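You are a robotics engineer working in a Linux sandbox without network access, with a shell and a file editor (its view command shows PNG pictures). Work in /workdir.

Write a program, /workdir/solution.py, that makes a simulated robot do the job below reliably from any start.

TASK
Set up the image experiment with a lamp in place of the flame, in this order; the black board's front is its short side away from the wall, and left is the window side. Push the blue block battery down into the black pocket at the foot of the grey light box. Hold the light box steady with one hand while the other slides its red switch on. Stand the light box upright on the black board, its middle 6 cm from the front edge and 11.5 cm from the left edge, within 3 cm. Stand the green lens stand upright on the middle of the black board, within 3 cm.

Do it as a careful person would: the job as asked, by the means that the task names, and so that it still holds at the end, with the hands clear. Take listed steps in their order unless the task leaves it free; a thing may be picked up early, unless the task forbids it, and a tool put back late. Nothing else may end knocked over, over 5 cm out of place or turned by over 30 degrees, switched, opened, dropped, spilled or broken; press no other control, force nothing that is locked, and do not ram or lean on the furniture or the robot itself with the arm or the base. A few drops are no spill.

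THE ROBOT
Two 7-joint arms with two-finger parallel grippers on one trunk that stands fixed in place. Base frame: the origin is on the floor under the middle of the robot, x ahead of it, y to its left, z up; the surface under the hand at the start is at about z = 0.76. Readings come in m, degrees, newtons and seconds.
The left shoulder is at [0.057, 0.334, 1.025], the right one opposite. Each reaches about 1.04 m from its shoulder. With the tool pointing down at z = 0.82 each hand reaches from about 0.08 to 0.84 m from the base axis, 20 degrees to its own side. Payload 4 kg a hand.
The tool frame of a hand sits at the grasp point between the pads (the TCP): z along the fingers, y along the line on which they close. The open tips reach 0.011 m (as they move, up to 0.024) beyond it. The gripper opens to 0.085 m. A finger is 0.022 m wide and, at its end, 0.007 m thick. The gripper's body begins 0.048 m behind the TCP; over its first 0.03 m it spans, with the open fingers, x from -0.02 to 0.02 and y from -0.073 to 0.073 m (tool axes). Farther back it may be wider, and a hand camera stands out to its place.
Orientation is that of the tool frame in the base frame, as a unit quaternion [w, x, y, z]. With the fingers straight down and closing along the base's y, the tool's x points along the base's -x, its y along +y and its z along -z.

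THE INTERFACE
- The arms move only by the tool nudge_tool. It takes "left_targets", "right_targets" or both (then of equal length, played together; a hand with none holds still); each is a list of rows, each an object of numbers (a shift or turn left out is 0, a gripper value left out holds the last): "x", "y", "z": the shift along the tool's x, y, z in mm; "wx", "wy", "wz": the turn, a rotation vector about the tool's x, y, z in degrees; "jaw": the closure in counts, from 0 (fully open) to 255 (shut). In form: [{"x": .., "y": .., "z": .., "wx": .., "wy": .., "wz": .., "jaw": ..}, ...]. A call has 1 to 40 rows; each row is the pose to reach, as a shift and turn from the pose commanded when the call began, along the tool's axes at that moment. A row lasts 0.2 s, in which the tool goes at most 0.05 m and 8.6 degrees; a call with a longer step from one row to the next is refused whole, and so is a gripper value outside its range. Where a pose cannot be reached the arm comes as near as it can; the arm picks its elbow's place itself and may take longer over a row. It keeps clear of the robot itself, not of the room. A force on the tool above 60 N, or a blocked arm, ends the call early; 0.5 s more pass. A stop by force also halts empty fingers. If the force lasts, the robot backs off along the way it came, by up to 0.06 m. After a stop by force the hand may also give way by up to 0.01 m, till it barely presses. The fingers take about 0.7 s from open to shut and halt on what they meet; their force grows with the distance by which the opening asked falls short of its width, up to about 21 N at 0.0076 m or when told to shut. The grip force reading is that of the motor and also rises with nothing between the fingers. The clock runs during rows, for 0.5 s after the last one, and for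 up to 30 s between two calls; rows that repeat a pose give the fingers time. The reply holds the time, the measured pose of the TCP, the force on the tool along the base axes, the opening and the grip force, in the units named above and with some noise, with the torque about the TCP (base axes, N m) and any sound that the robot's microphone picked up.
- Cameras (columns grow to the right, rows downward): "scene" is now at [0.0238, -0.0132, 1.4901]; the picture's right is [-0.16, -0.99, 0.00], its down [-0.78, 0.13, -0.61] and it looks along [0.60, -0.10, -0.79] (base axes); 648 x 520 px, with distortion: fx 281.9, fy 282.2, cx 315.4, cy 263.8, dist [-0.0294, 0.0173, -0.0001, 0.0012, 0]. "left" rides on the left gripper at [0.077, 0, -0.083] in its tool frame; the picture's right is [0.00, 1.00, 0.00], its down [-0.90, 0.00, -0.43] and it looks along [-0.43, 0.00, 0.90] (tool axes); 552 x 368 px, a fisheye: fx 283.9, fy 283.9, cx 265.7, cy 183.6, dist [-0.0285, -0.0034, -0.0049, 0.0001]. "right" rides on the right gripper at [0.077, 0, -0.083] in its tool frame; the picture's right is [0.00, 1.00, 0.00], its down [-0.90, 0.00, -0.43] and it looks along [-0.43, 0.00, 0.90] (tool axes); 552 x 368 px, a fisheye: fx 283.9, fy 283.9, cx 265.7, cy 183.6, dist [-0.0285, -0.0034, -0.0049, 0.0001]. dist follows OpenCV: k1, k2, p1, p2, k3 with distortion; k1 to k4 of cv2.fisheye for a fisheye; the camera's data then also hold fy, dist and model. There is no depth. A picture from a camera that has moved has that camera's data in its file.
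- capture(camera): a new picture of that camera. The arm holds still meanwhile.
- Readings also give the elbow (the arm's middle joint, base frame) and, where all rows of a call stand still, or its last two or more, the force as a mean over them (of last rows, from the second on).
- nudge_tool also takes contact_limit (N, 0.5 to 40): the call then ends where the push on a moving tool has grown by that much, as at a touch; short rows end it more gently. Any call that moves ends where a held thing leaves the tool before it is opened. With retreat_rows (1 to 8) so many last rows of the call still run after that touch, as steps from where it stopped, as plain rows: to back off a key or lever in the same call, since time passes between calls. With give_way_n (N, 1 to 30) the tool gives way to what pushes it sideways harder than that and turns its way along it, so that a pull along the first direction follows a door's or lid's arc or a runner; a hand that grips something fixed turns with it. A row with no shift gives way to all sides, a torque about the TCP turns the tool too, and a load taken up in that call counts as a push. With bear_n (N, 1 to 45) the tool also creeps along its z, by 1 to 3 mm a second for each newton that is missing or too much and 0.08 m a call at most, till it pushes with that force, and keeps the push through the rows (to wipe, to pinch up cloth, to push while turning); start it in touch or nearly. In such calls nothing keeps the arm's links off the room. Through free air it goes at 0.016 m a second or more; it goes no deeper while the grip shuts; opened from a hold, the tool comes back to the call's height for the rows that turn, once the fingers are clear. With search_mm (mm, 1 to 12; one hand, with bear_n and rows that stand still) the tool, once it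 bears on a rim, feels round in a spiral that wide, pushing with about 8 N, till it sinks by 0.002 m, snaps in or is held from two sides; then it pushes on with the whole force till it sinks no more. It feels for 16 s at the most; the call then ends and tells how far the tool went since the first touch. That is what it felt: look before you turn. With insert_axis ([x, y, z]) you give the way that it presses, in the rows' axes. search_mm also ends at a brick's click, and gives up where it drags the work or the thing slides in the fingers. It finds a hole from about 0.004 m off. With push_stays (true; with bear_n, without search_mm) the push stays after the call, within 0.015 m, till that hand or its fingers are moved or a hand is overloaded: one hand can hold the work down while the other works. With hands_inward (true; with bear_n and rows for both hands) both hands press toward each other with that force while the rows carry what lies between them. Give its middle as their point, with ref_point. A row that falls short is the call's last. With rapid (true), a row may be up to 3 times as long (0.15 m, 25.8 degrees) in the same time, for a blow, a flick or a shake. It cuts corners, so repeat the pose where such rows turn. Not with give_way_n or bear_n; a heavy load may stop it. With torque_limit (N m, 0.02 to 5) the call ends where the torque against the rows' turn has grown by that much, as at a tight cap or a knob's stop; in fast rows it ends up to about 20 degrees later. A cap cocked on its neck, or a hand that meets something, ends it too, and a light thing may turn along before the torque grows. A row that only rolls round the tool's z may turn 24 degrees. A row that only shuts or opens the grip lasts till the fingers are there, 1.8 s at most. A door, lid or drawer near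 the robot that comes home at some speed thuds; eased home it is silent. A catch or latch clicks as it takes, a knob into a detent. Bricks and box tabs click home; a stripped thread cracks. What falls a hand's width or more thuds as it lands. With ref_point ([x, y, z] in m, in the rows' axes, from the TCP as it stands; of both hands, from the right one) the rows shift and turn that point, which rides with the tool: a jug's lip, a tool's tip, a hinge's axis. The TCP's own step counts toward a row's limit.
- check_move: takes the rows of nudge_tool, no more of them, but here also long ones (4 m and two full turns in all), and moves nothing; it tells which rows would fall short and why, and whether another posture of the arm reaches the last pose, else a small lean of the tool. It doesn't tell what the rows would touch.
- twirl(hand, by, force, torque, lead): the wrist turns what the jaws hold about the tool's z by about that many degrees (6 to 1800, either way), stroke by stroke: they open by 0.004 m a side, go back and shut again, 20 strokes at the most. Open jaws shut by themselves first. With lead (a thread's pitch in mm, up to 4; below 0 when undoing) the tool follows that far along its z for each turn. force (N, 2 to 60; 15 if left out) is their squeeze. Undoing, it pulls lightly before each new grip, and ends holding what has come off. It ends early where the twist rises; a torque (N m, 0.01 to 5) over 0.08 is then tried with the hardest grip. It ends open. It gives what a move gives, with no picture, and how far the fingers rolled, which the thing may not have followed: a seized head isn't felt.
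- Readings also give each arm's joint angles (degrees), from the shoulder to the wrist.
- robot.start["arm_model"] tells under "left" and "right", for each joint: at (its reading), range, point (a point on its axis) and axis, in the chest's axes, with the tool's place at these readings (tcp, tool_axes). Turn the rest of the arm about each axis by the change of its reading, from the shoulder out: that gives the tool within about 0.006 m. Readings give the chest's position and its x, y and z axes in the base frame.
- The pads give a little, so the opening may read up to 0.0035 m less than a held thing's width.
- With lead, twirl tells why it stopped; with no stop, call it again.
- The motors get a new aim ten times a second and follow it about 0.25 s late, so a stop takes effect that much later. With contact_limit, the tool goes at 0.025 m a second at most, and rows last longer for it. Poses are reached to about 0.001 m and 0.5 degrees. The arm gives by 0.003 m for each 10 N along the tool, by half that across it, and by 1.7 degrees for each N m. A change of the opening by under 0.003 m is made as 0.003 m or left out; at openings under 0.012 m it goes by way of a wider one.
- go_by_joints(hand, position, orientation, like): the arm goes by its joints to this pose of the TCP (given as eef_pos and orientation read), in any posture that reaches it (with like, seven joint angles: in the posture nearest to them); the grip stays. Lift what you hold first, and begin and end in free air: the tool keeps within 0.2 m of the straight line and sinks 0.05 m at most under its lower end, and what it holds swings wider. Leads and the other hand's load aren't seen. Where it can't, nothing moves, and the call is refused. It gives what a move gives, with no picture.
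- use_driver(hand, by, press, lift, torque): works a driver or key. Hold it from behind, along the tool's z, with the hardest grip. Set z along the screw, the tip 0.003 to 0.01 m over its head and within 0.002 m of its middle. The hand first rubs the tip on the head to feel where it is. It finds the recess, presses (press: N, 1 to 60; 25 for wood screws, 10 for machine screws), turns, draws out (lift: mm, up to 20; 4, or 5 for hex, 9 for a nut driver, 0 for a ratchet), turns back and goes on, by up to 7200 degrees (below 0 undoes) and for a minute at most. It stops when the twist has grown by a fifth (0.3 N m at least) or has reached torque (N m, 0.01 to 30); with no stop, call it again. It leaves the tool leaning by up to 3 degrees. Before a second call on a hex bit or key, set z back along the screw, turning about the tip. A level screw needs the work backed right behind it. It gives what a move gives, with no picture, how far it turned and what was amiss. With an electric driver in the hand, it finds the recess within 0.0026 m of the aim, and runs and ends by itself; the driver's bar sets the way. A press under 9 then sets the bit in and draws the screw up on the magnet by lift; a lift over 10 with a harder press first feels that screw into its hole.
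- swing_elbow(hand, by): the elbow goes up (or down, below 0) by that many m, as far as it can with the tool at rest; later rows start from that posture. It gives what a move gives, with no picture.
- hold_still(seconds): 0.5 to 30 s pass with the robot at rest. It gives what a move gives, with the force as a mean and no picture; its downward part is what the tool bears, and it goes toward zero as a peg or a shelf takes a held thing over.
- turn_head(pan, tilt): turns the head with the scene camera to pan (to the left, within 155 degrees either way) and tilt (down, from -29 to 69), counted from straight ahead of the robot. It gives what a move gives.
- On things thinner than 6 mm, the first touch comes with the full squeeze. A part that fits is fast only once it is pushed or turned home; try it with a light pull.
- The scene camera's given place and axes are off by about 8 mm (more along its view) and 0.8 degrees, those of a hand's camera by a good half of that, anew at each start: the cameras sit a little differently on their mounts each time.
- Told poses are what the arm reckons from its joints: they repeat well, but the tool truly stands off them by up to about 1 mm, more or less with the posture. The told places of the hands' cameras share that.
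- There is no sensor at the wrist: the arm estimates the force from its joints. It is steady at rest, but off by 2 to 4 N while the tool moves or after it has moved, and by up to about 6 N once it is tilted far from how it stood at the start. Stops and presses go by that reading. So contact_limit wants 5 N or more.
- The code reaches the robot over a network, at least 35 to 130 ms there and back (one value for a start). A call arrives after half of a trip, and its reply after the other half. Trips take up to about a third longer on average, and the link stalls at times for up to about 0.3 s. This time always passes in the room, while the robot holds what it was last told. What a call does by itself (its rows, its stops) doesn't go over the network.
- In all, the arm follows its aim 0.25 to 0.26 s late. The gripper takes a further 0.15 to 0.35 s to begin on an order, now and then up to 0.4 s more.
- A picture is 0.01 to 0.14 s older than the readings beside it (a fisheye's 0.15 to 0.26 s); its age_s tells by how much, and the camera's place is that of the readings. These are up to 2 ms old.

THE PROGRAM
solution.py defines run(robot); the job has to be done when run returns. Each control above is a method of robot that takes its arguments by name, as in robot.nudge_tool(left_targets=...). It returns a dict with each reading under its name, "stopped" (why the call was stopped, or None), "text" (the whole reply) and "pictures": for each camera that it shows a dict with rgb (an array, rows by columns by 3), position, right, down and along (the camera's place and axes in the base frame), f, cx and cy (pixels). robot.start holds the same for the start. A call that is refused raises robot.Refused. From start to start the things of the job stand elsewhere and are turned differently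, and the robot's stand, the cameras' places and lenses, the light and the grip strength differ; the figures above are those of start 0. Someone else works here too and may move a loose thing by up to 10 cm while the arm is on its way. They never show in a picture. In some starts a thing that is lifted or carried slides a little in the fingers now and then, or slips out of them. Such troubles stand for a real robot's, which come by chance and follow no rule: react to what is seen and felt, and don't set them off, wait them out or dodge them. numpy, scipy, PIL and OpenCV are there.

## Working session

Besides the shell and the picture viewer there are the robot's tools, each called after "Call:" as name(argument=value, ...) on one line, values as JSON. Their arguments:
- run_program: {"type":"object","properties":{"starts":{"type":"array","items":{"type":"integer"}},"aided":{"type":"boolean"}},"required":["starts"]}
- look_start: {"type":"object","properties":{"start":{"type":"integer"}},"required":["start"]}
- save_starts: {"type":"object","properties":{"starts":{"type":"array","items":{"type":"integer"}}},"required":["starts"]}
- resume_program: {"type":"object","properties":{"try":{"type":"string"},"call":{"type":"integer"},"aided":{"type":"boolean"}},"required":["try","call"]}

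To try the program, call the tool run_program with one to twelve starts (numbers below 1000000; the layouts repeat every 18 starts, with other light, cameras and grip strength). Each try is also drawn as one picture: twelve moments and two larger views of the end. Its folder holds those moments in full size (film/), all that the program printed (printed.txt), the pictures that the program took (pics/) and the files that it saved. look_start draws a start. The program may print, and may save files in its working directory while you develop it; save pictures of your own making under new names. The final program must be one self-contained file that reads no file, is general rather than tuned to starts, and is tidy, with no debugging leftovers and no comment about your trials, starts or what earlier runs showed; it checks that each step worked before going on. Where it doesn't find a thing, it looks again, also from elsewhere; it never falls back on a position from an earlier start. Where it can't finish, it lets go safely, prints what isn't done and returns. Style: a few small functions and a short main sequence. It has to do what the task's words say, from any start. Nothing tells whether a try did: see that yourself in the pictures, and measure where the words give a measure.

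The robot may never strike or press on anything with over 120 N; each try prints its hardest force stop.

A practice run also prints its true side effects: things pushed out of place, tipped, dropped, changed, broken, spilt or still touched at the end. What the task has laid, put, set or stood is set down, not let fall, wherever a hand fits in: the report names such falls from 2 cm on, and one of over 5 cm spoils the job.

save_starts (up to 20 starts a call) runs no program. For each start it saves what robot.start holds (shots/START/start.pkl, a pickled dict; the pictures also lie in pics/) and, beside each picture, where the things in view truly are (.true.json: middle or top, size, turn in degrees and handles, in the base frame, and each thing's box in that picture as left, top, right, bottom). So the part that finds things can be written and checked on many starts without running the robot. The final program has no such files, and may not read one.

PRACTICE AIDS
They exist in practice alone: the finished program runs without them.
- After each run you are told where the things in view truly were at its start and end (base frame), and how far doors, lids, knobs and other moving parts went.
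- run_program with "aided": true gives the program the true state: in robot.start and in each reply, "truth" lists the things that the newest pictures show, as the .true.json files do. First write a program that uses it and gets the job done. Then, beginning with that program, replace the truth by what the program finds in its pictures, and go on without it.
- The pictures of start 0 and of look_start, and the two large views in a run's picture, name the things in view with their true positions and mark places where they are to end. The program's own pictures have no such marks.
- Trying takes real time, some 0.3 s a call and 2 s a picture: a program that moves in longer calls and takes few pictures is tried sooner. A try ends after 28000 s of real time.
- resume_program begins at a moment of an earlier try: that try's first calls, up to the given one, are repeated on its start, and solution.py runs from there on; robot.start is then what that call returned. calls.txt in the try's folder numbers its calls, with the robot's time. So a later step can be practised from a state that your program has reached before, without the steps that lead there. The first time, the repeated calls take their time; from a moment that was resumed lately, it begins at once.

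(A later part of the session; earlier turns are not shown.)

```bash
cd /workdir; ls -R runs/002_start0 | head -80; cat runs/002_start0/calls.txt | cut -c1-200 | head; grep -A3 -n "^off" runs/002_start0/printed.txt; cat > dev/sheet.py <<'E'
import sys,glob
from PIL import Image, ImageDraw
out=sys.argv[1]; cols=int(sys.argv[2]); sc=float(sys.argv[3]); fs=sys.argv[4:]
ims=[Image.open(f).convert('RGB') for f in fs]
w=int(max(i.width for i in ims)*sc);h=int(max(i.height for i in ims)*sc)
W=Image.new('RGB',(w*cols,h*((len(ims)+cols-1)//cols)))
for k,(i,f) in enumerate(zip(ims,fs)):
    i=i.resize((int(i.width*sc),int(i.height*sc)),Image.LANCZOS)
    ImageDraw.Draw(i).text((3,3),f[-34:],fill=(255,0,255))
    W.paste(i,(w*(k%cols),h*(k//cols)))
W.save(out)
E
python3 dev/sheet.py pics/a.png 3 1.1 $(ls runs/002_start0/pics/*left.png | tail -n +2| head -9);python3 dev/sheet.py pics/b.png 3 1.1 $(ls runs/002_start0/pics/*right.png | tail -n +2)
```

```text
runs/002_start0:
calls.txt
film
film.png
pics
printed.txt
solution.py

runs/002_start0/film:
00_0s.png
01_5s.png
02_5s.png
03_10s.png
04_10s.png
05_17s.png
06_17s.png
07_22s.png
08_22s.png
09_28s.png
10_28s.png
11_28s.png

runs/002_start0/pics:
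000_left.json
000_left.png
000_right.json
000_right.png
000_scene.json
000_scene.png
002_left.json
002_left.png
004_left.json
004_left.png
007_left.json
007_left.png
009_left.json
009_left.png
011_left.json
011_left.png
014_left.json
014_left.png
016_left.json
016_left.png
018_left.json
018_left.png
021_left.json
021_left.png
023_left.json
023_left.png
025_right.json
025_right.png
028_right.json
028_right.png
030_right.json
030_right.png
032_right.json
032_right.png
035_right.json
035_right.png
1 1.8 s nudge_tool
2 1.9 s capture
3 3.2 s nudge_tool
4 3.4 s capture
5 5.3 s nudge_tool
6 5.5 s capture
7 7.2 s nudge_tool
8 7.3 s capture
9 9.4 s nudge_tool
10 9.6 s capture
95:off left 0.020934429388534327 23.325509902831023 t: 9.4
96-left_eef_pos: [0.4593, 0.2253, 1.0056]
97-left_orientation: [0.001, 0.62, 0.784, -0.001]
98-left_contact_force: [2.2, -0.8, 0.1]
--
141:off left 0.11732041727313439 32.523686226482276 t: 10.4
142-left_eef_pos: [0.4585, 0.2243, 0.9987]
143-left_orientation: [0.009, 0.627, 0.779, -0.006]
144-left_contact_force: [1.2, 1.7, 1.4]
--
187:off left 0.023240573647471913 22.374271227769306 t: 11.4
188-left_eef_pos: [0.4585, 0.2243, 0.9985]
189-left_orientation: [0.009, 0.627, 0.779, -0.006]
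190-left_contact_force: [1.2, 1.6, 1.4]
```

View /workdir/pics/a.png

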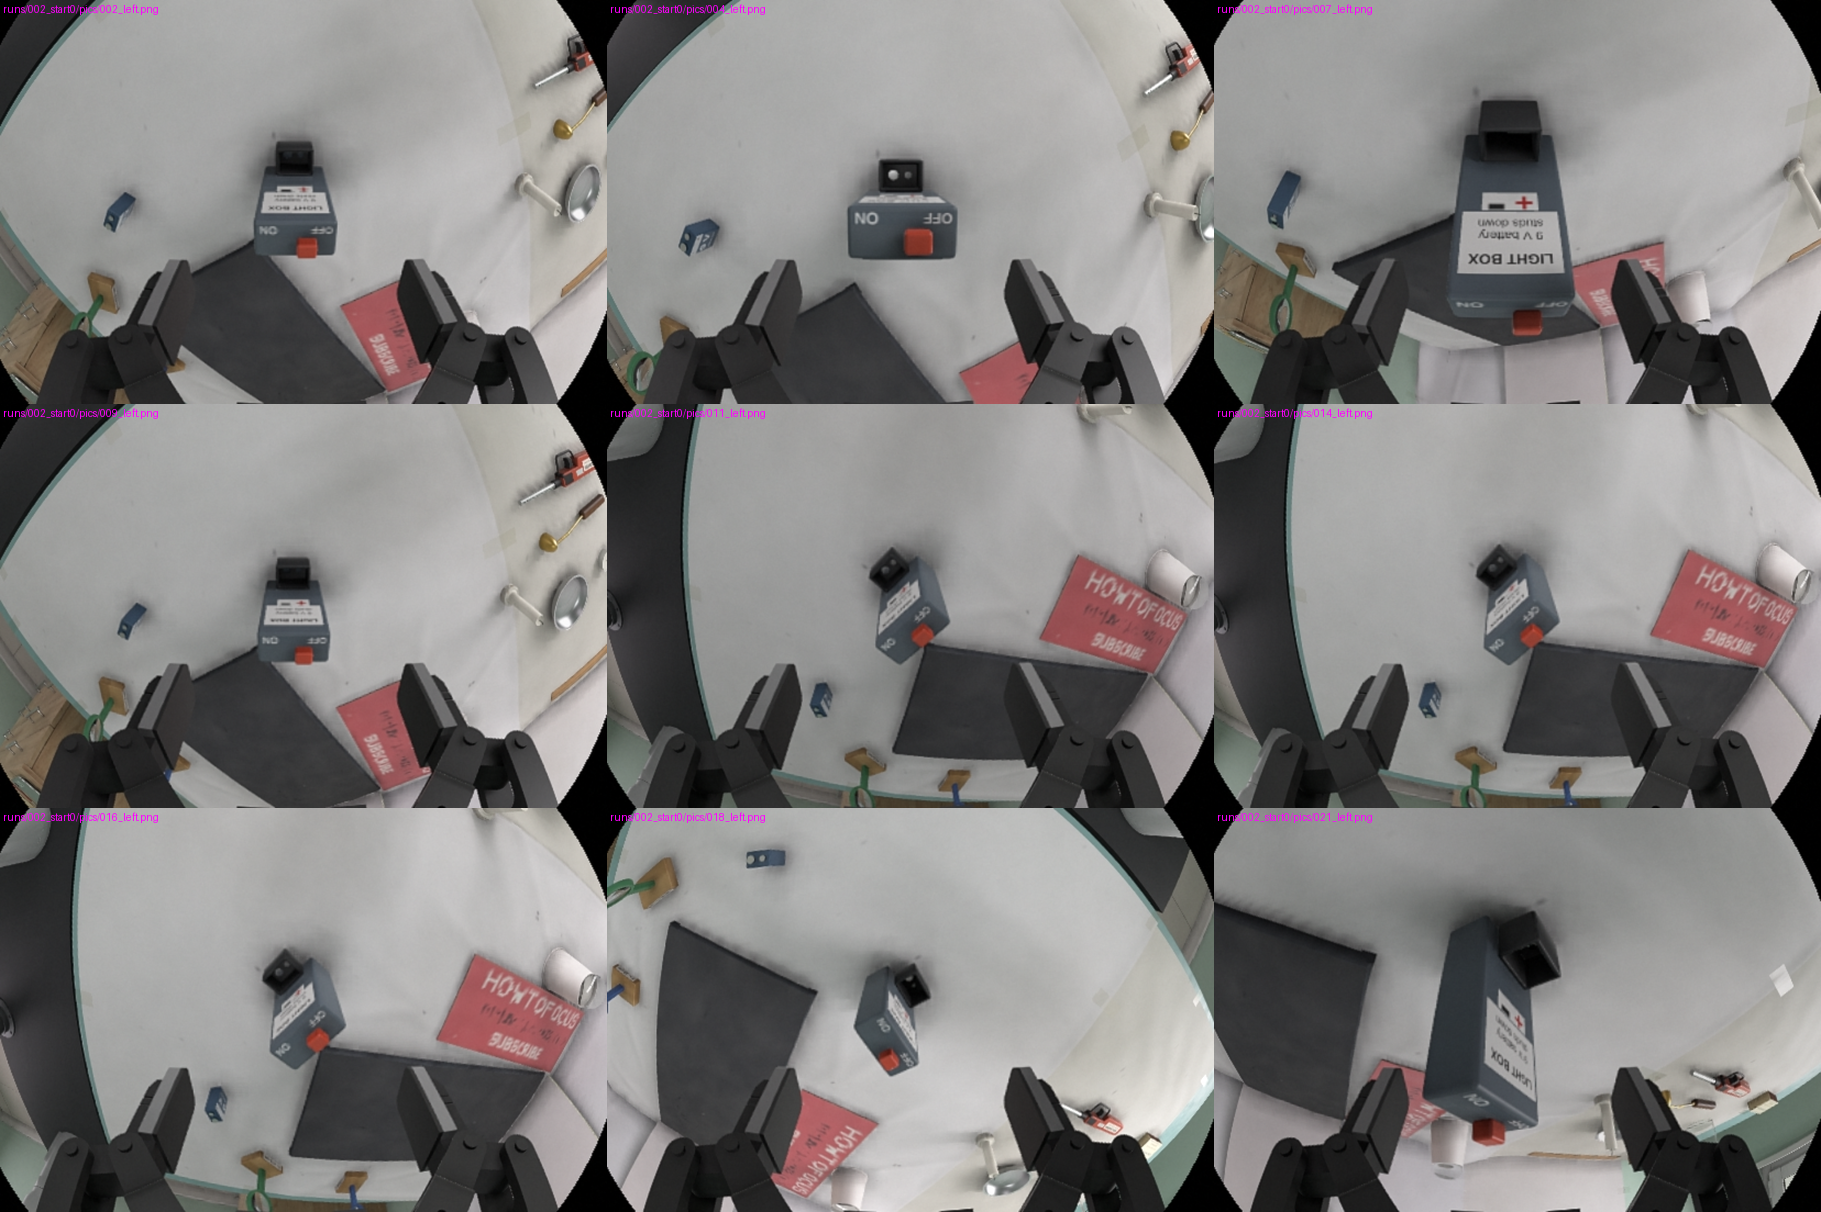

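View /workdir/pics/b.png

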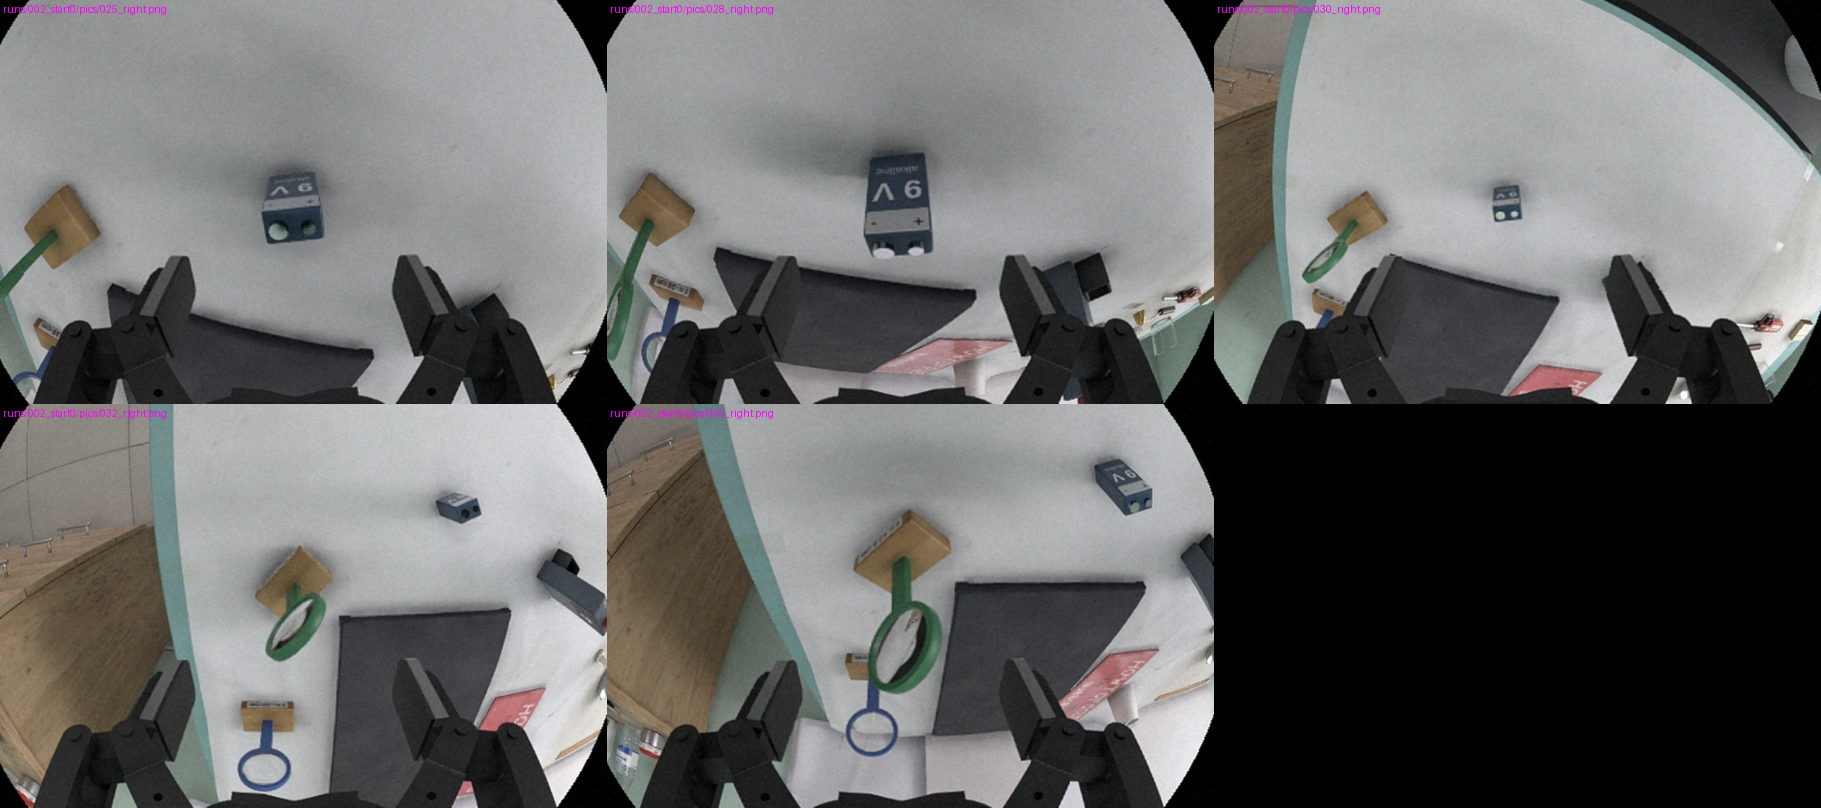

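```bash
cd /workdir; cat > dev/crop.py <<'E'
import sys
from PIL import Image
# out cols scale rot file:x0,y0,x1,y1 ...
out=sys.argv[1]; cols=int(sys.argv[2]); sc=float(sys.argv[3]); rot=int(sys.argv[4])
ims=[]
for a in sys.argv[5:]:
    f,b=a.split(':'); b=list(map(int,b.split(',')))
    i=Image.open(f).convert('RGB').crop(b); i=i.resize((int(i.width*sc),int(i.height*sc)),Image.BICUBIC).rotate(rot); ims.append(i)
w=max(i.width for i in ims);h=max(i.height for i in ims)
W=Image.new('RGB',(w*cols,h*((len(ims)+cols-1)//cols)))
for k,i in enumerate(ims): W.paste(i,(w*(k%cols),h*(k//cols)))
W.save(out)
E
P=runs/002_start0/pics; python3 dev/crop.py pics/a.png 4 4 180 $P/004_left.png:205,130,330,250 $P/007_left.png:205,80,335,310 $P/021_left.png:185,85,325,315 $P/028_right.png:220,125,310,245; python3 -c "
from PIL import Image
import numpy as np
a=np.array(Image.open('pics/a.png')).astype(float)/255
Image.fromarray((a**0.6*255).astype('uint8')).save('pics/a.png')"
python3 - <<'E'
import json
from PIL import Image
W=Image.new('RGB',(6*300,3*2*150))
for s in range(18):
    for k,c in enumerate(['left','right']):
        for t in json.load(open(f'/workdir/shots/{s}/pics/000_{c}.true.json'))['things']:
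            if t['name']=='block battery':
                b=t['box']; x=(b[0]+b[2])//2;y=(b[1]+b[3])//2
                W.paste(Image.open(f'/workdir/shots/{s}/pics/000_{c}.png').crop((x-20,y-20,x+20,y+20)).resize((150,150),Image.BICUBIC),((s%6)*300+k*150,(s//6)*300))
            if t['name']=='light box':
                b=t['box']; x=(b[0]+b[2])//2;y=(b[1]+b[3])//2
                W.paste(Image.open(f'/workdir/shots/{s}/pics/000_{c}.png').crop((x-45,y-45,x+45,y+45)).resize((150,150),Image.BICUBIC),((s%6)*300+k*150,(s//6)*300+150))
W.save('/workdir/pics/b.png')
E
```

```text
(no output)
```

View /workdir/pics/a.png

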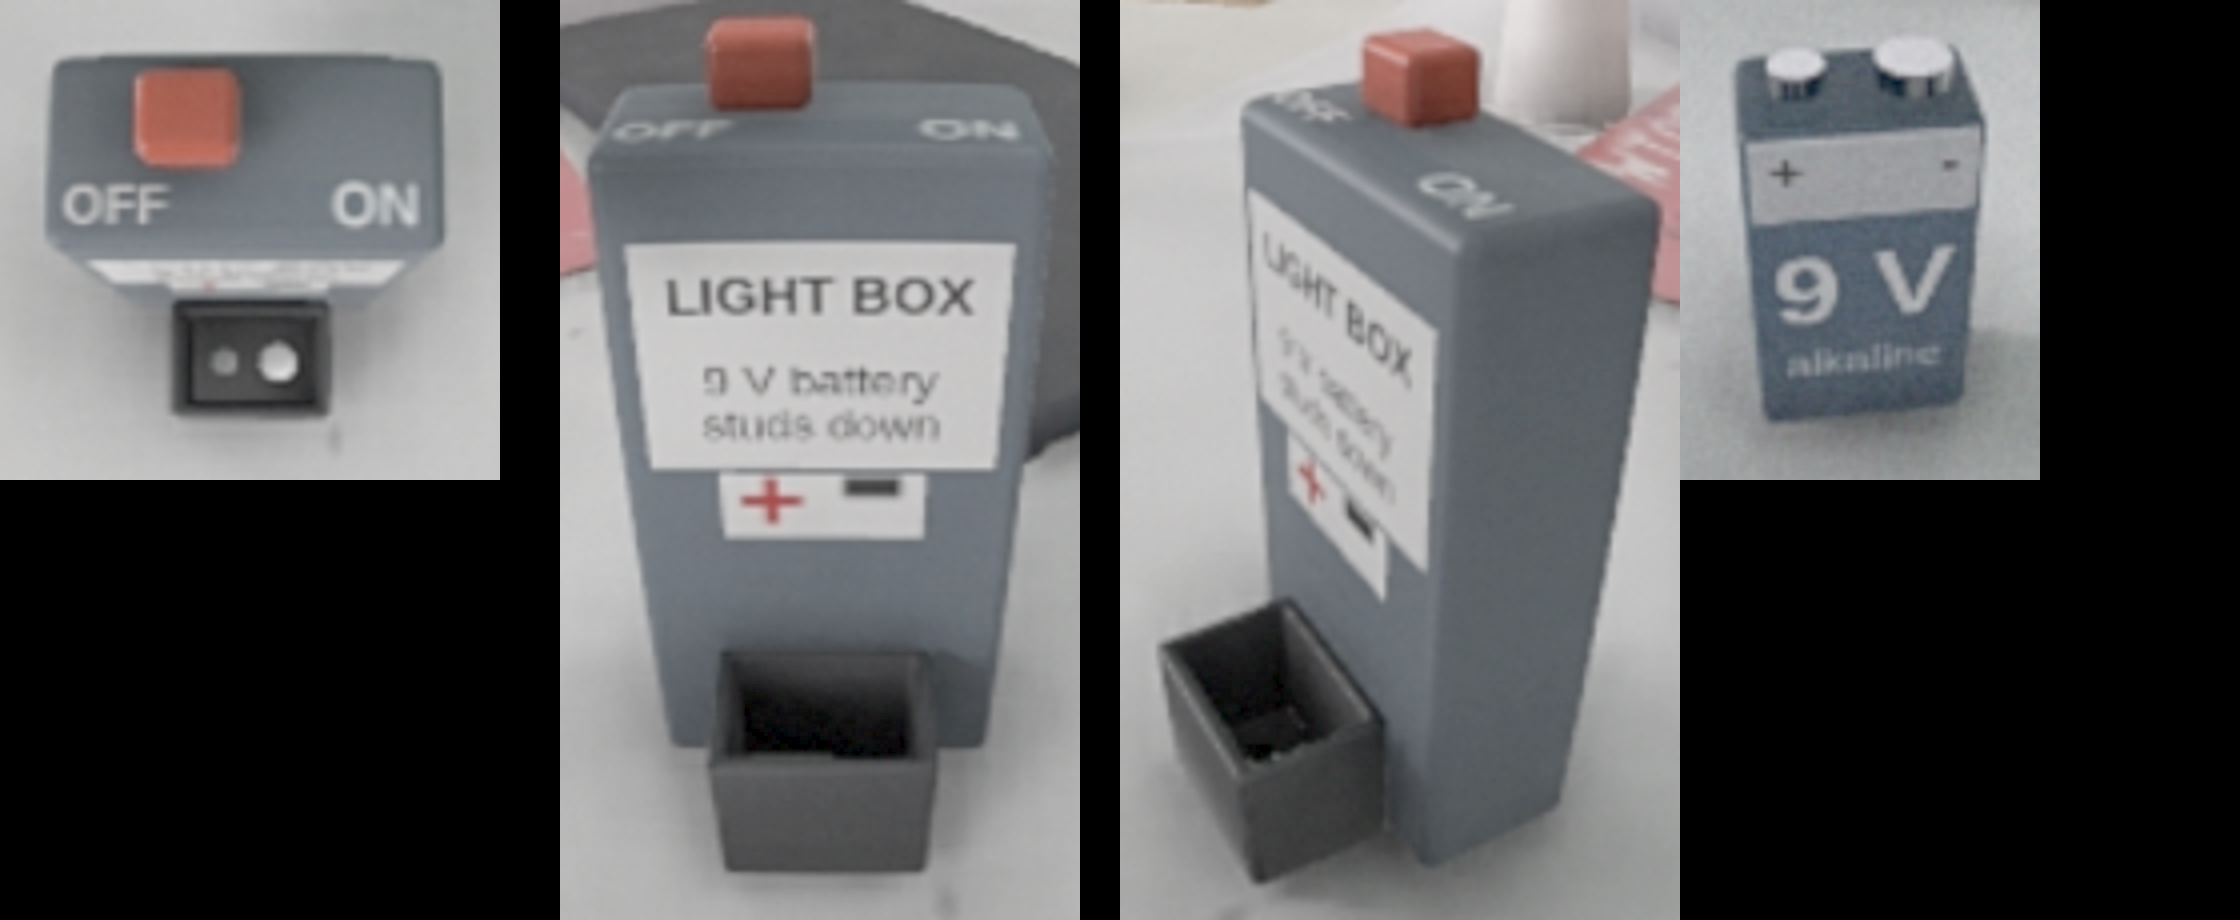

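View /workdir/pics/b.png

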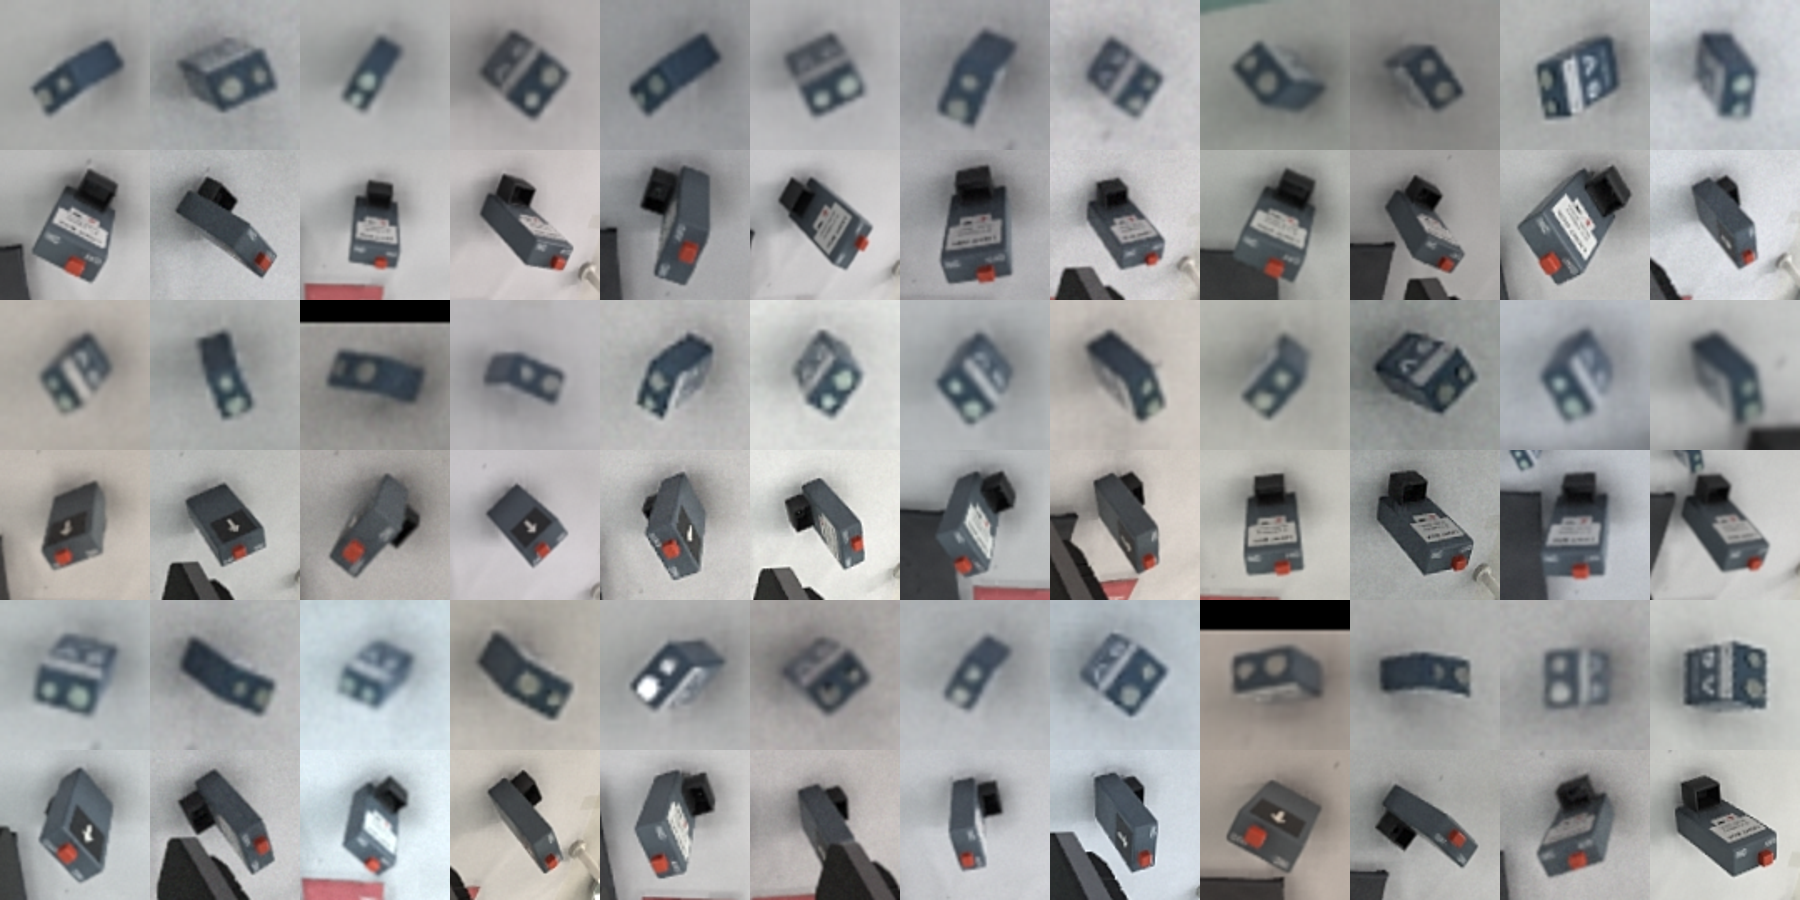

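```bash
cd /workdir; cat > dev/lib1.py <<'E'
import numpy as np, cv2, pickle, re
from scipy.spatial.transform import Rotation as Rot
TABLE=0.76
def quat_R(q): return Rot.from_quat([q[1],q[2],q[3],q[0]]).as_matrix()
def Rz(d): return Rot.from_euler('z',d,degrees=True).as_matrix()
def Ry(d): return Rot.from_euler('y',d,degrees=True).as_matrix()
def wrap(a): return (a+180)%360-180
def attitude(heading,pitch=0): return Rz(heading)@Ry(-pitch)@np.diag([-1.,1,-1])
def jaw(w): return int(np.clip(round(255*(1-w/0.085)),0,255))
KEYS=('x','y','z','wx','wy','wz')
class Hand:
    def __init__(s,robot,side):
        s.r=robot; s.side=side; s.heading=0.; s.pitch=0.; s.take(robot.start)
    def take(s,rep):
        s.rep=rep; s.p=np.array(rep[s.side+'_eef_pos']); s.R=quat_R(rep[s.side+'_orientation'])
        s.width=rep[s.side+'_width']; s.force=np.array(rep[s.side+'_contact_force'])
        y=s.R[:,1]; s.heading+=wrap(np.degrees(np.arctan2(-y[0],y[1]))-s.heading)
        z=Rz(-s.heading)@s.R[:,2]; s.pitch=np.degrees(np.arctan2(z[0],-z[2]))
    def log(s,what):
        extra=[l for l in s.rep['text'].split('\n') if not re.match(r'(t:|left_|right_|chest|head|left joints|right joints)',l)]
        print(f"{s.rep['t']:.1f}",s.side[0],what,s.p.round(4),f'h{s.heading:.0f} p{s.pitch:.0f} w{s.width*1000:.1f}',s.force,np.round(s.rep[s.side+'_joint angles']).astype(int),s.rep['stopped'] or '',' | '.join(extra))
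    def move(s,p=None,heading=None,pitch=None,step=0.04,turn=7,width=None,about=None,**kw):
        p=s.p if p is None else np.array(p,float)
        a=np.r_[s.p,s.heading,s.pitch]; b=np.r_[p,s.heading if heading is None else heading,s.pitch if pitch is None else pitch]
        n=max(1,int(np.ceil(max(np.linalg.norm(b[:3]-a[:3])/step,np.linalg.norm(b[3:]-a[3:])/turn))))
        way=[a+(b-a)*i/n for i in range(1,n+1)]
        for k in range(0,n,22):
            rows=[]
            for w in way[k:k+22]:
                r=dict(zip(KEYS,map(float,np.r_[s.R.T@(w[:3]-s.p)*1000,Rot.from_matrix(s.R.T@attitude(*w[3:])).as_rotvec(degrees=True)])))
                if width is not None: r['jaw']=jaw(width)
                rows.append(r)
            s.heading=w[3]
            s.take(s.r.nudge_tool(**{s.side+'_targets':rows},**kw))
            if s.rep['stopped']: break
        s.log('move err %.1f'%(1000*np.linalg.norm(s.p-p)))
    def grip(s,width):
        s.take(s.r.nudge_tool(**{s.side+'_targets':[{'jaw':jaw(width)}]})); s.log('grip')
    def press(s,**kw):
        n=kw.pop('n',8)
        s.take(s.r.nudge_tool(**{s.side+'_targets':[{'x':0}]*n},**kw)); s.log('press')
    def look(s):
        c=s.r.capture(camera=s.side); return c
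def truth(c): return {t['name']:t for t in c['truth']}
E
cat dev/lib1.py > solution.py; cat >> solution.py <<'E'
U=np.array([0,0,1.])
def run(robot):
    L,R=Hand(robot,'left'),Hand(robot,'right')
    T=truth(robot.start)
    bat=T['block battery']; box=T['light box']
    flip=np.array([0.36,0.0,TABLE]); work=np.array([0.46,0.19,TABLE])
    L.move([0.4,0.4,1.05],20)
    # battery to flip spot
    c=np.r_[bat['centre'][:2],TABLE]
    h0=bat['yaw']+90; h0=h0-360 if h0>20 else h0
    h1=0
    if h0<-180: h0+=180; h1=-180; h0-=360 if h0>20 else 0
    if h0<-270: h0+=180; h1=-180
    print(h0,h1)
    R.move(c+U*0.15,h0,0,width=0.05); R.look()
    R.move(c+U*0.045); R.grip(0); R.look()
    R.move(c+U*0.06,step=0.01); R.move(flip+U*0.06,h1,step=0.02); R.move(flip+U*0.04,contact_limit=5); R.grip(0.05); R.move(flip+U*0.15)
    R.move(flip+U*0.15,0); print(truth(R.look())['block battery'])
    # tip 1
    R.move(flip+[0.018+0.05,0,0.035+0.05],0,-55); R.look()
    R.move(flip+[0.018,0,0.04],step=0.02); R.grip(0); R.look(); robot.capture(camera='scene')
    R.move(flip+[0.018,0,0.06],step=0.02); R.move(flip+[-0.015,0,0.045],0,35); R.look(); robot.capture(camera='scene')
    R.move(flip+[-0.015,0,0.022],contact_limit=5); R.grip(0.05); R.move(flip+[-0.015,0,0.1]); 
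    R.move(flip+[0.02,0,0.08],0,-25)
    t=truth(R.look())['block battery']; print(t)
    c=np.r_[t['centre'][:2],TABLE]
    # box to work spot
    R.move([0.36,-0.2,0.95],0,0)
    yaw=box['yaw']; bc=np.r_[box['centre'][:2],TABLE]+Rz(yaw)@[0,0.0135,0]
    h0=(yaw+90)%180; h0+=180*(h0<10)
    h1=h0+wrap(-90-yaw); 
    if h1<0: h0+=180;h1+=180
    L.move(bc+U*0.2,h0,0); L.look(); L.move(bc+U*0.105); L.grip(0); L.look()
    L.move(bc+U*0.12,step=0.01); L.move(work+U*0.12,h1,step=0.02); L.move(work+U*0.1,contact_limit=5); L.grip(0.085); L.move(work+U*0.22)
    L.move([0.4,0.45,1.0],270,0)
    R.move(work+[-0.06,0,0.19],0,0); T=truth(R.look()); print(T['light box'],T['light box battery well'])
    well=np.array(T['light box battery well']['top'])
    # tip 2
    R.move(c+[0.07,0,0.1],0,-55); R.look()
    R.move(c+[0.03,0,0.024],step=0.02); R.grip(0); R.look()
    R.move(c+[0.03,0,0.07],step=0.02); R.move(c+[0,0,0.10],0,35); print(truth(R.look())['block battery'])
    above=np.r_[well[:2],TABLE]+[-0.024+0.00875,0,0.095]
    R.move(above+[-0.04,0,0],step=0.02); R.look(); R.move(above,step=0.01); T=truth(R.look()); print(T['block battery'],T['light box battery well'])
    R.move(above-U*0.045,contact_limit=8); T=truth(R.look()); print(T['block battery'],T['light box battery well']); robot.capture(camera='scene')
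E
```

```text
(no output)
```

Call:
run_program(starts=[0], aided=true)

```text
start 0: the program ran to its end; ended at 84 s after 58 calls; force stops 0; side effects: battery is still touched; picture: runs/003_start0/film.png
truly, at the start (base frame, m): block battery middle [0.405, -0.011, 0.784], turned -63.0 degrees; light box battery well top [0.456, 0.191, 0.764], turned -120.0 degrees; light box middle [0.469, 0.183, 0.818], turned -120.0 degrees; light box switch middle [0.487, 0.182, 0.882], slid to 0.0 (shut 0.0, open 0.016); base board middle [0.742, -0.001, 0.768], turned 92.0 degrees; medium-focus convex lens stand middle [0.492, -0.167, 0.82], turned 137.0 degrees; concave lens stand middle [0.67, -0.2, 0.82], turned -90.0 degrees
truly, at the end (base frame, m): block battery middle [0.431, 0.19, 0.789], turned -91.0 degrees; light box battery well top [0.431, 0.19, 0.764], turned -90.0 degrees; light box middle [0.446, 0.19, 0.818], turned -90.0 degrees; light box switch middle [0.462, 0.198, 0.882], slid to 0.0 (shut 0.0, open 0.016); base board middle [0.742, -0.001, 0.768], turned 92.0 degrees; medium-focus convex lens stand middle [0.492, -0.167, 0.82], turned 137.0 degrees; lighter trigger middle [0.488, 0.616, 0.77], slid to -0.0 (shut 0.0, open 0.008); candle middle [0.63, 0.44, 0.804], turned -70.0 degrees; gas lighter middle [0.493, 0.601, 0.77], turned -90.0 degrees; candle snuffer middle [0.579, 0.614, 0.774], turned -86.0 degrees; steel dish middle [0.71, 0.57, 0.771], turned -90.0 degrees; card sign middle [0.829, 0.191, 0.764], turned -90.0 degrees; paper lens cup middle [0.847, 0.293, 0.798], turned -66.0 degrees; tealight middle [0.69, 0.7, 0.771], turned -90.0 degrees
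truly, parts that move: light box switch slides from 0 (shut) to 16 (open) mm: 0 at the start, 0 to 0 on the way, 0 at the end; lighter trigger slides from 0 (shut) to 8 (open) mm: -0 at the start, -0 to -0 on the way, -0 at the end
 -10 106   7  46 -26]  
59.6 l move err 0.5 [0.4605 0.1902 0.98  ] h180 p-0 w85.2 [2.2 0.6 1.7] [ 11  20 -11  96   5  65 -24]  
63.5 l move err 2.3 [0.4019 0.449  0.9993] h270 p0 w85.2 [1.1 1.3 0. ] [ -8  11  14 104  -3  66 -67]  
66.3 r move err 1.1 [0.3997 0.19   0.9489] h-0 p-0 w50.4 [-0.8  0.4  1.9] [ 44  52 -35  50  27  84 110]  
{'name': 'light box', 'centre': [0.446, 0.19, 0.818], 'size': [0.06, 0.057, 0.116], 'yaw': -90.0, 'tilt': 0, 'foot_top_z': [0.76, 0.876]} {'name': 'light box battery well', 'top': [0.431, 0.19, 0.764], 'size': [0.03, 0.02], 'yaw': -90.0}
68.8 r move err 3.6 [0.4319 0.0041 0.8617] h-0 p-54 w50.4 [-1.8  0.4  1.6] [ 19  79 -41  32   5 117 135]  right hand out of reach, approached as far as the arm can: row 8 (row 8: joint 6 at its end (1 is at the shoulder); short by 0.003 m and 1.0 degrees)
70.6 r move err 0.7 [0.3909 0.0009 0.7833] h-0 p-54 w50.4 [-1.1  1.5  2.5] [ 17  80 -40  48   6 103 136]  
72.0 r grip [0.391  0.0011 0.7838] h-0 p-54 w26.8 [-1.3  1.6  2.7] [ 17  80 -40  48   6 103 136]  
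73.4 r move err 0.6 [0.3904 0.0011 0.8301] h-0 p-54 w26.8 [-2.2  1.3  0.7] [ 16  76 -41  49   5 105 134]  
76.8 r move err 0.4 [0.3609 0.0014 0.86  ] h0 p35 w26.8 [ 1.1  1.5 -0.1] [ 78  29  11 123  64  30  54]  
{'name': 'block battery', 'centre': [0.376, 0.001, 0.829], 'size': [0.026, 0.018, 0.048], 'yaw': -91.0, 'tilt': 179, 'foot_top_z': [0.805, 0.854]}
79.6 r move err 1.1 [0.3766 0.1897 0.8544] h-0 p35 w26.8 [0.1 0.9 1.4] [75 46  1 85 46 49 74]  
81.2 r move err 1.0 [0.4156 0.1903 0.8559] h0 p35 w26.8 [-0.6  1.7 -0.3] [71 47  0 83 46 48 78]  
{'name': 'block battery', 'centre': [0.43, 0.19, 0.825], 'size': [0.026, 0.018, 0.048], 'yaw': -91.0, 'tilt': 179, 'foot_top_z': [0.801, 0.85]} {'name': 'light box battery well', 'top': [0.431, 0.19, 0.764], 'size': [0.03, 0.02], 'yaw': -90.0}
84.0 r move err 9.3 [0.4159 0.19   0.8193] h0 p35 w26.4 [-0.8  1.8  1.6] [72 50  2 84 48 44 74] stopped in row 2 (right hand): the force on the tool changed by as much as was asked; the commanded pose now lies on the row's line, as far along as the tool got stopped in row 2 (right hand): the force on the tool changed by as much as was asked; the commanded pose now lies on the row's line, as far along as the tool got
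{'name': 'block battery', 'centre': [0.431, 0.19, 0.789], 'size': [0.026, 0.018, 0.048], 'yaw': -91.0, 'tilt': 179, 'foot_top_z': [0.764, 0.813]} {'name': 'light box battery well', 'top': [0.431, 0.19, 0.764], 'size': [0.03, 0.02], 'yaw': -90.0}
```

```bash
cd /workdir; cut -c1-230 runs/003_start0/printed.txt | head -28; tail -8 runs/003_start0/calls.txt; ls runs/003_start0/pics/*.png | tr '\n' ' ' | sed 's#runs/003_start0/pics/##g'; python3 dev/sheet.py pics/a.png 4 0.85 $(ls runs/003_start0/pics/*.png | tail -n +4)
```

```text
2.3 l move err 0.9 [0.4003 0.3995 1.0507] h20 p-0 w85.2 [1.8 1.3 0.2] [-49  10 -44  98   7  75 164]  
-153.0 -180
7.4 r move err 0.9 [ 0.4045 -0.0106  0.9107] h-153 p-0 w50.4 [-0.3  0.8  1.1] [ 40  30  -3  94   2  57 -17]  
8.8 r move err 1.0 [ 0.4054 -0.0116  0.8043] h-153 p0 w50.4 [-1.   1.5  0.5] [ 41  39  -3 100   3  41 -18]  
10.2 r grip [ 0.4051 -0.0119  0.8044] h-153 p0 w26.4 [-1.1  1.5  0.4] [ 40  39  -3 100   3  41 -18]  
11.3 r move err 0.6 [ 0.4054 -0.0109  0.8205] h-153 p0 w26.4 [-1.   1.6 -1.2] [ 40  38  -3 100   3  43 -18]  
12.8 r move err 1.1 [ 3.594e-01 -8.000e-04  8.196e-01] h-180 p-0 w26.4 [ 1.   1.  -1.3] [ 51  35   5 105  -4  40 -44]  
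14.4 r move err 4.4 [3.598e-01 5.000e-04 8.044e-01] h-180 p-0 w26.4 [-1.5  0.3  1. ] [ 51  37   4 105  -4  38 -44] stopped in row 1 (right hand): the force on the tool changed by as much as was asked; the commanded pose now lies o
15.8 r grip [3.598e-01 6.000e-04 8.044e-01] h-180 p-0 w50.4 [-1.5  0.5  0.7] [ 51  37   4 105  -4  38 -44]  
17.1 r move err 1.1 [ 3.610e-01 -3.000e-04  9.097e-01] h-180 p-0 w50.4 [-0.3  0.4 -0.8] [ 51  26   5  99  -3  54 -45]  
23.6 r move err 0.6 [3.605e-01 3.000e-04 9.101e-01] h0 p-1 w50.4 [-0.4  1.1  0.1] [ 20  33 -41  97  24  59 111]  
{'name': 'block battery', 'centre': [0.36, 0.0, 0.784], 'size': [0.026, 0.018, 0.048], 'yaw': -90.0, 'tilt': 0, 'foot_top_z': [0.76, 0.808]}
26.0 r move err 1.0 [ 4.280e-01 -8.000e-04  8.456e-01] h-0 p-55 w50.4 [-0.6  1.   2.4] [ 18  80 -43  34   7 116 134]  
27.5 r move err 1.5 [ 0.3773 -0.001   0.7992] h-0 p-55 w50.4 [-0.6  0.5  1.2] [ 15  79 -43  52   7 102 133]  
29.3 r grip [ 0.3773 -0.0008  0.7995] h-0 p-55 w26.4 [-1.   1.3  1.8] [ 15  79 -43  52   7 102 133]  
30.6 r move err 0.8 [3.787e-01 1.000e-04 8.197e-01] h-0 p-55 w26.4 [-1.1  0.4  1.4] [ 15  77 -44  52   6 102 133]  
34.0 r move err 1.0 [ 3.441e-01 -4.000e-04  8.051e-01] h0 p34 w26.4 [0.9 1.  0.8] [ 94  40  31 126  67  14  44]  
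36.6 r move err 5.0 [0.3454 0.0009 0.7869] h-0 p35 w26.4 [0.5 1.1 1.9] [ 86  41  20 126  82  20  28] stopped in row 1 (right hand): the force on the tool changed by as much as was asked; the commanded pose now lies on the row's li
38.1 r grip [0.3454 0.0009 0.7868] h-0 p35 w50.8 [0.9 1.  1.1] [ 86  41  20 126  82  20  28]  
39.2 r move err 0.8 [ 3.451e-01 -2.000e-04  8.608e-01] h0 p35 w50.8 [-1.   1.8  1.2] [ 77  29   8 124  64  33  52]  
41.9 r move err 0.5 [3.801e-01 4.000e-04 8.403e-01] h0 p-25 w50.4 [-1.   1.4  2. ] [ 17  53 -36  79  11  73 130]  
{'name': 'block battery', 'centre': [0.361, 0.001, 0.769], 'size': [0.026, 0.018, 0.048], 'yaw': -90.0, 'tilt': 90, 'foot_top_z': [0.76, 0.777]}
43.8 r move err 1.6 [ 0.3589 -0.2002  0.9489] h-0 p0 w50.4 [0.6 1.4 1.9] [-12  13 -42 115  11  56 144]  
49.1 l move err 1.2 [0.4804 0.1773 0.9595] h150 p0 w85.2 [0.8 0.5 2.3] [  6  25 -21  93  10  64   1]  
50.5 l move err 0.7 [0.4809 0.1767 0.8645] h150 p0 w85.2 [2.4 0.4 1.6] [  7  33 -18 101  13  49  -2]  
52.5 l grip [0.4806 0.1766 0.8651] h150 p0 w60.0 [2.1 1.3 0. ] [  7  32 -18 101  13  49  -2]  
53.7 l move err 0.4 [0.4805 0.1765 0.8803] h150 p0 w60.0 [ 1.2  1.4 -0.4] [  7  31 -19 100  12  51  -1]  
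55.3 l move err 0.6 [0.46   0.1895 0.8803] h180 p-0 w60.0 [ 2.7  0.2 -1.6] [ 11  28 -11 105   7  48 -25]  
51 77.0 s capture
52 79.6 s nudge_tool
53 79.8 s capture
54 81.2 s nudge_tool
55 81.3 s capture
56 84.0 s nudge_tool
57 84.1 s capture
58 84.2 s capture
000_left.png 000_right.png 000_scene.png 004_right.png 007_right.png 017_right.png 019_right.png 023_right.png 024_scene.png 027_right.png 028_scene.png 034_right.png 038_left.png 041_left.png 051_right.png 054_right.png 057_right.png 061_right.png 063_right.png 065_right.png 068_right.png 069_scene.png 
```

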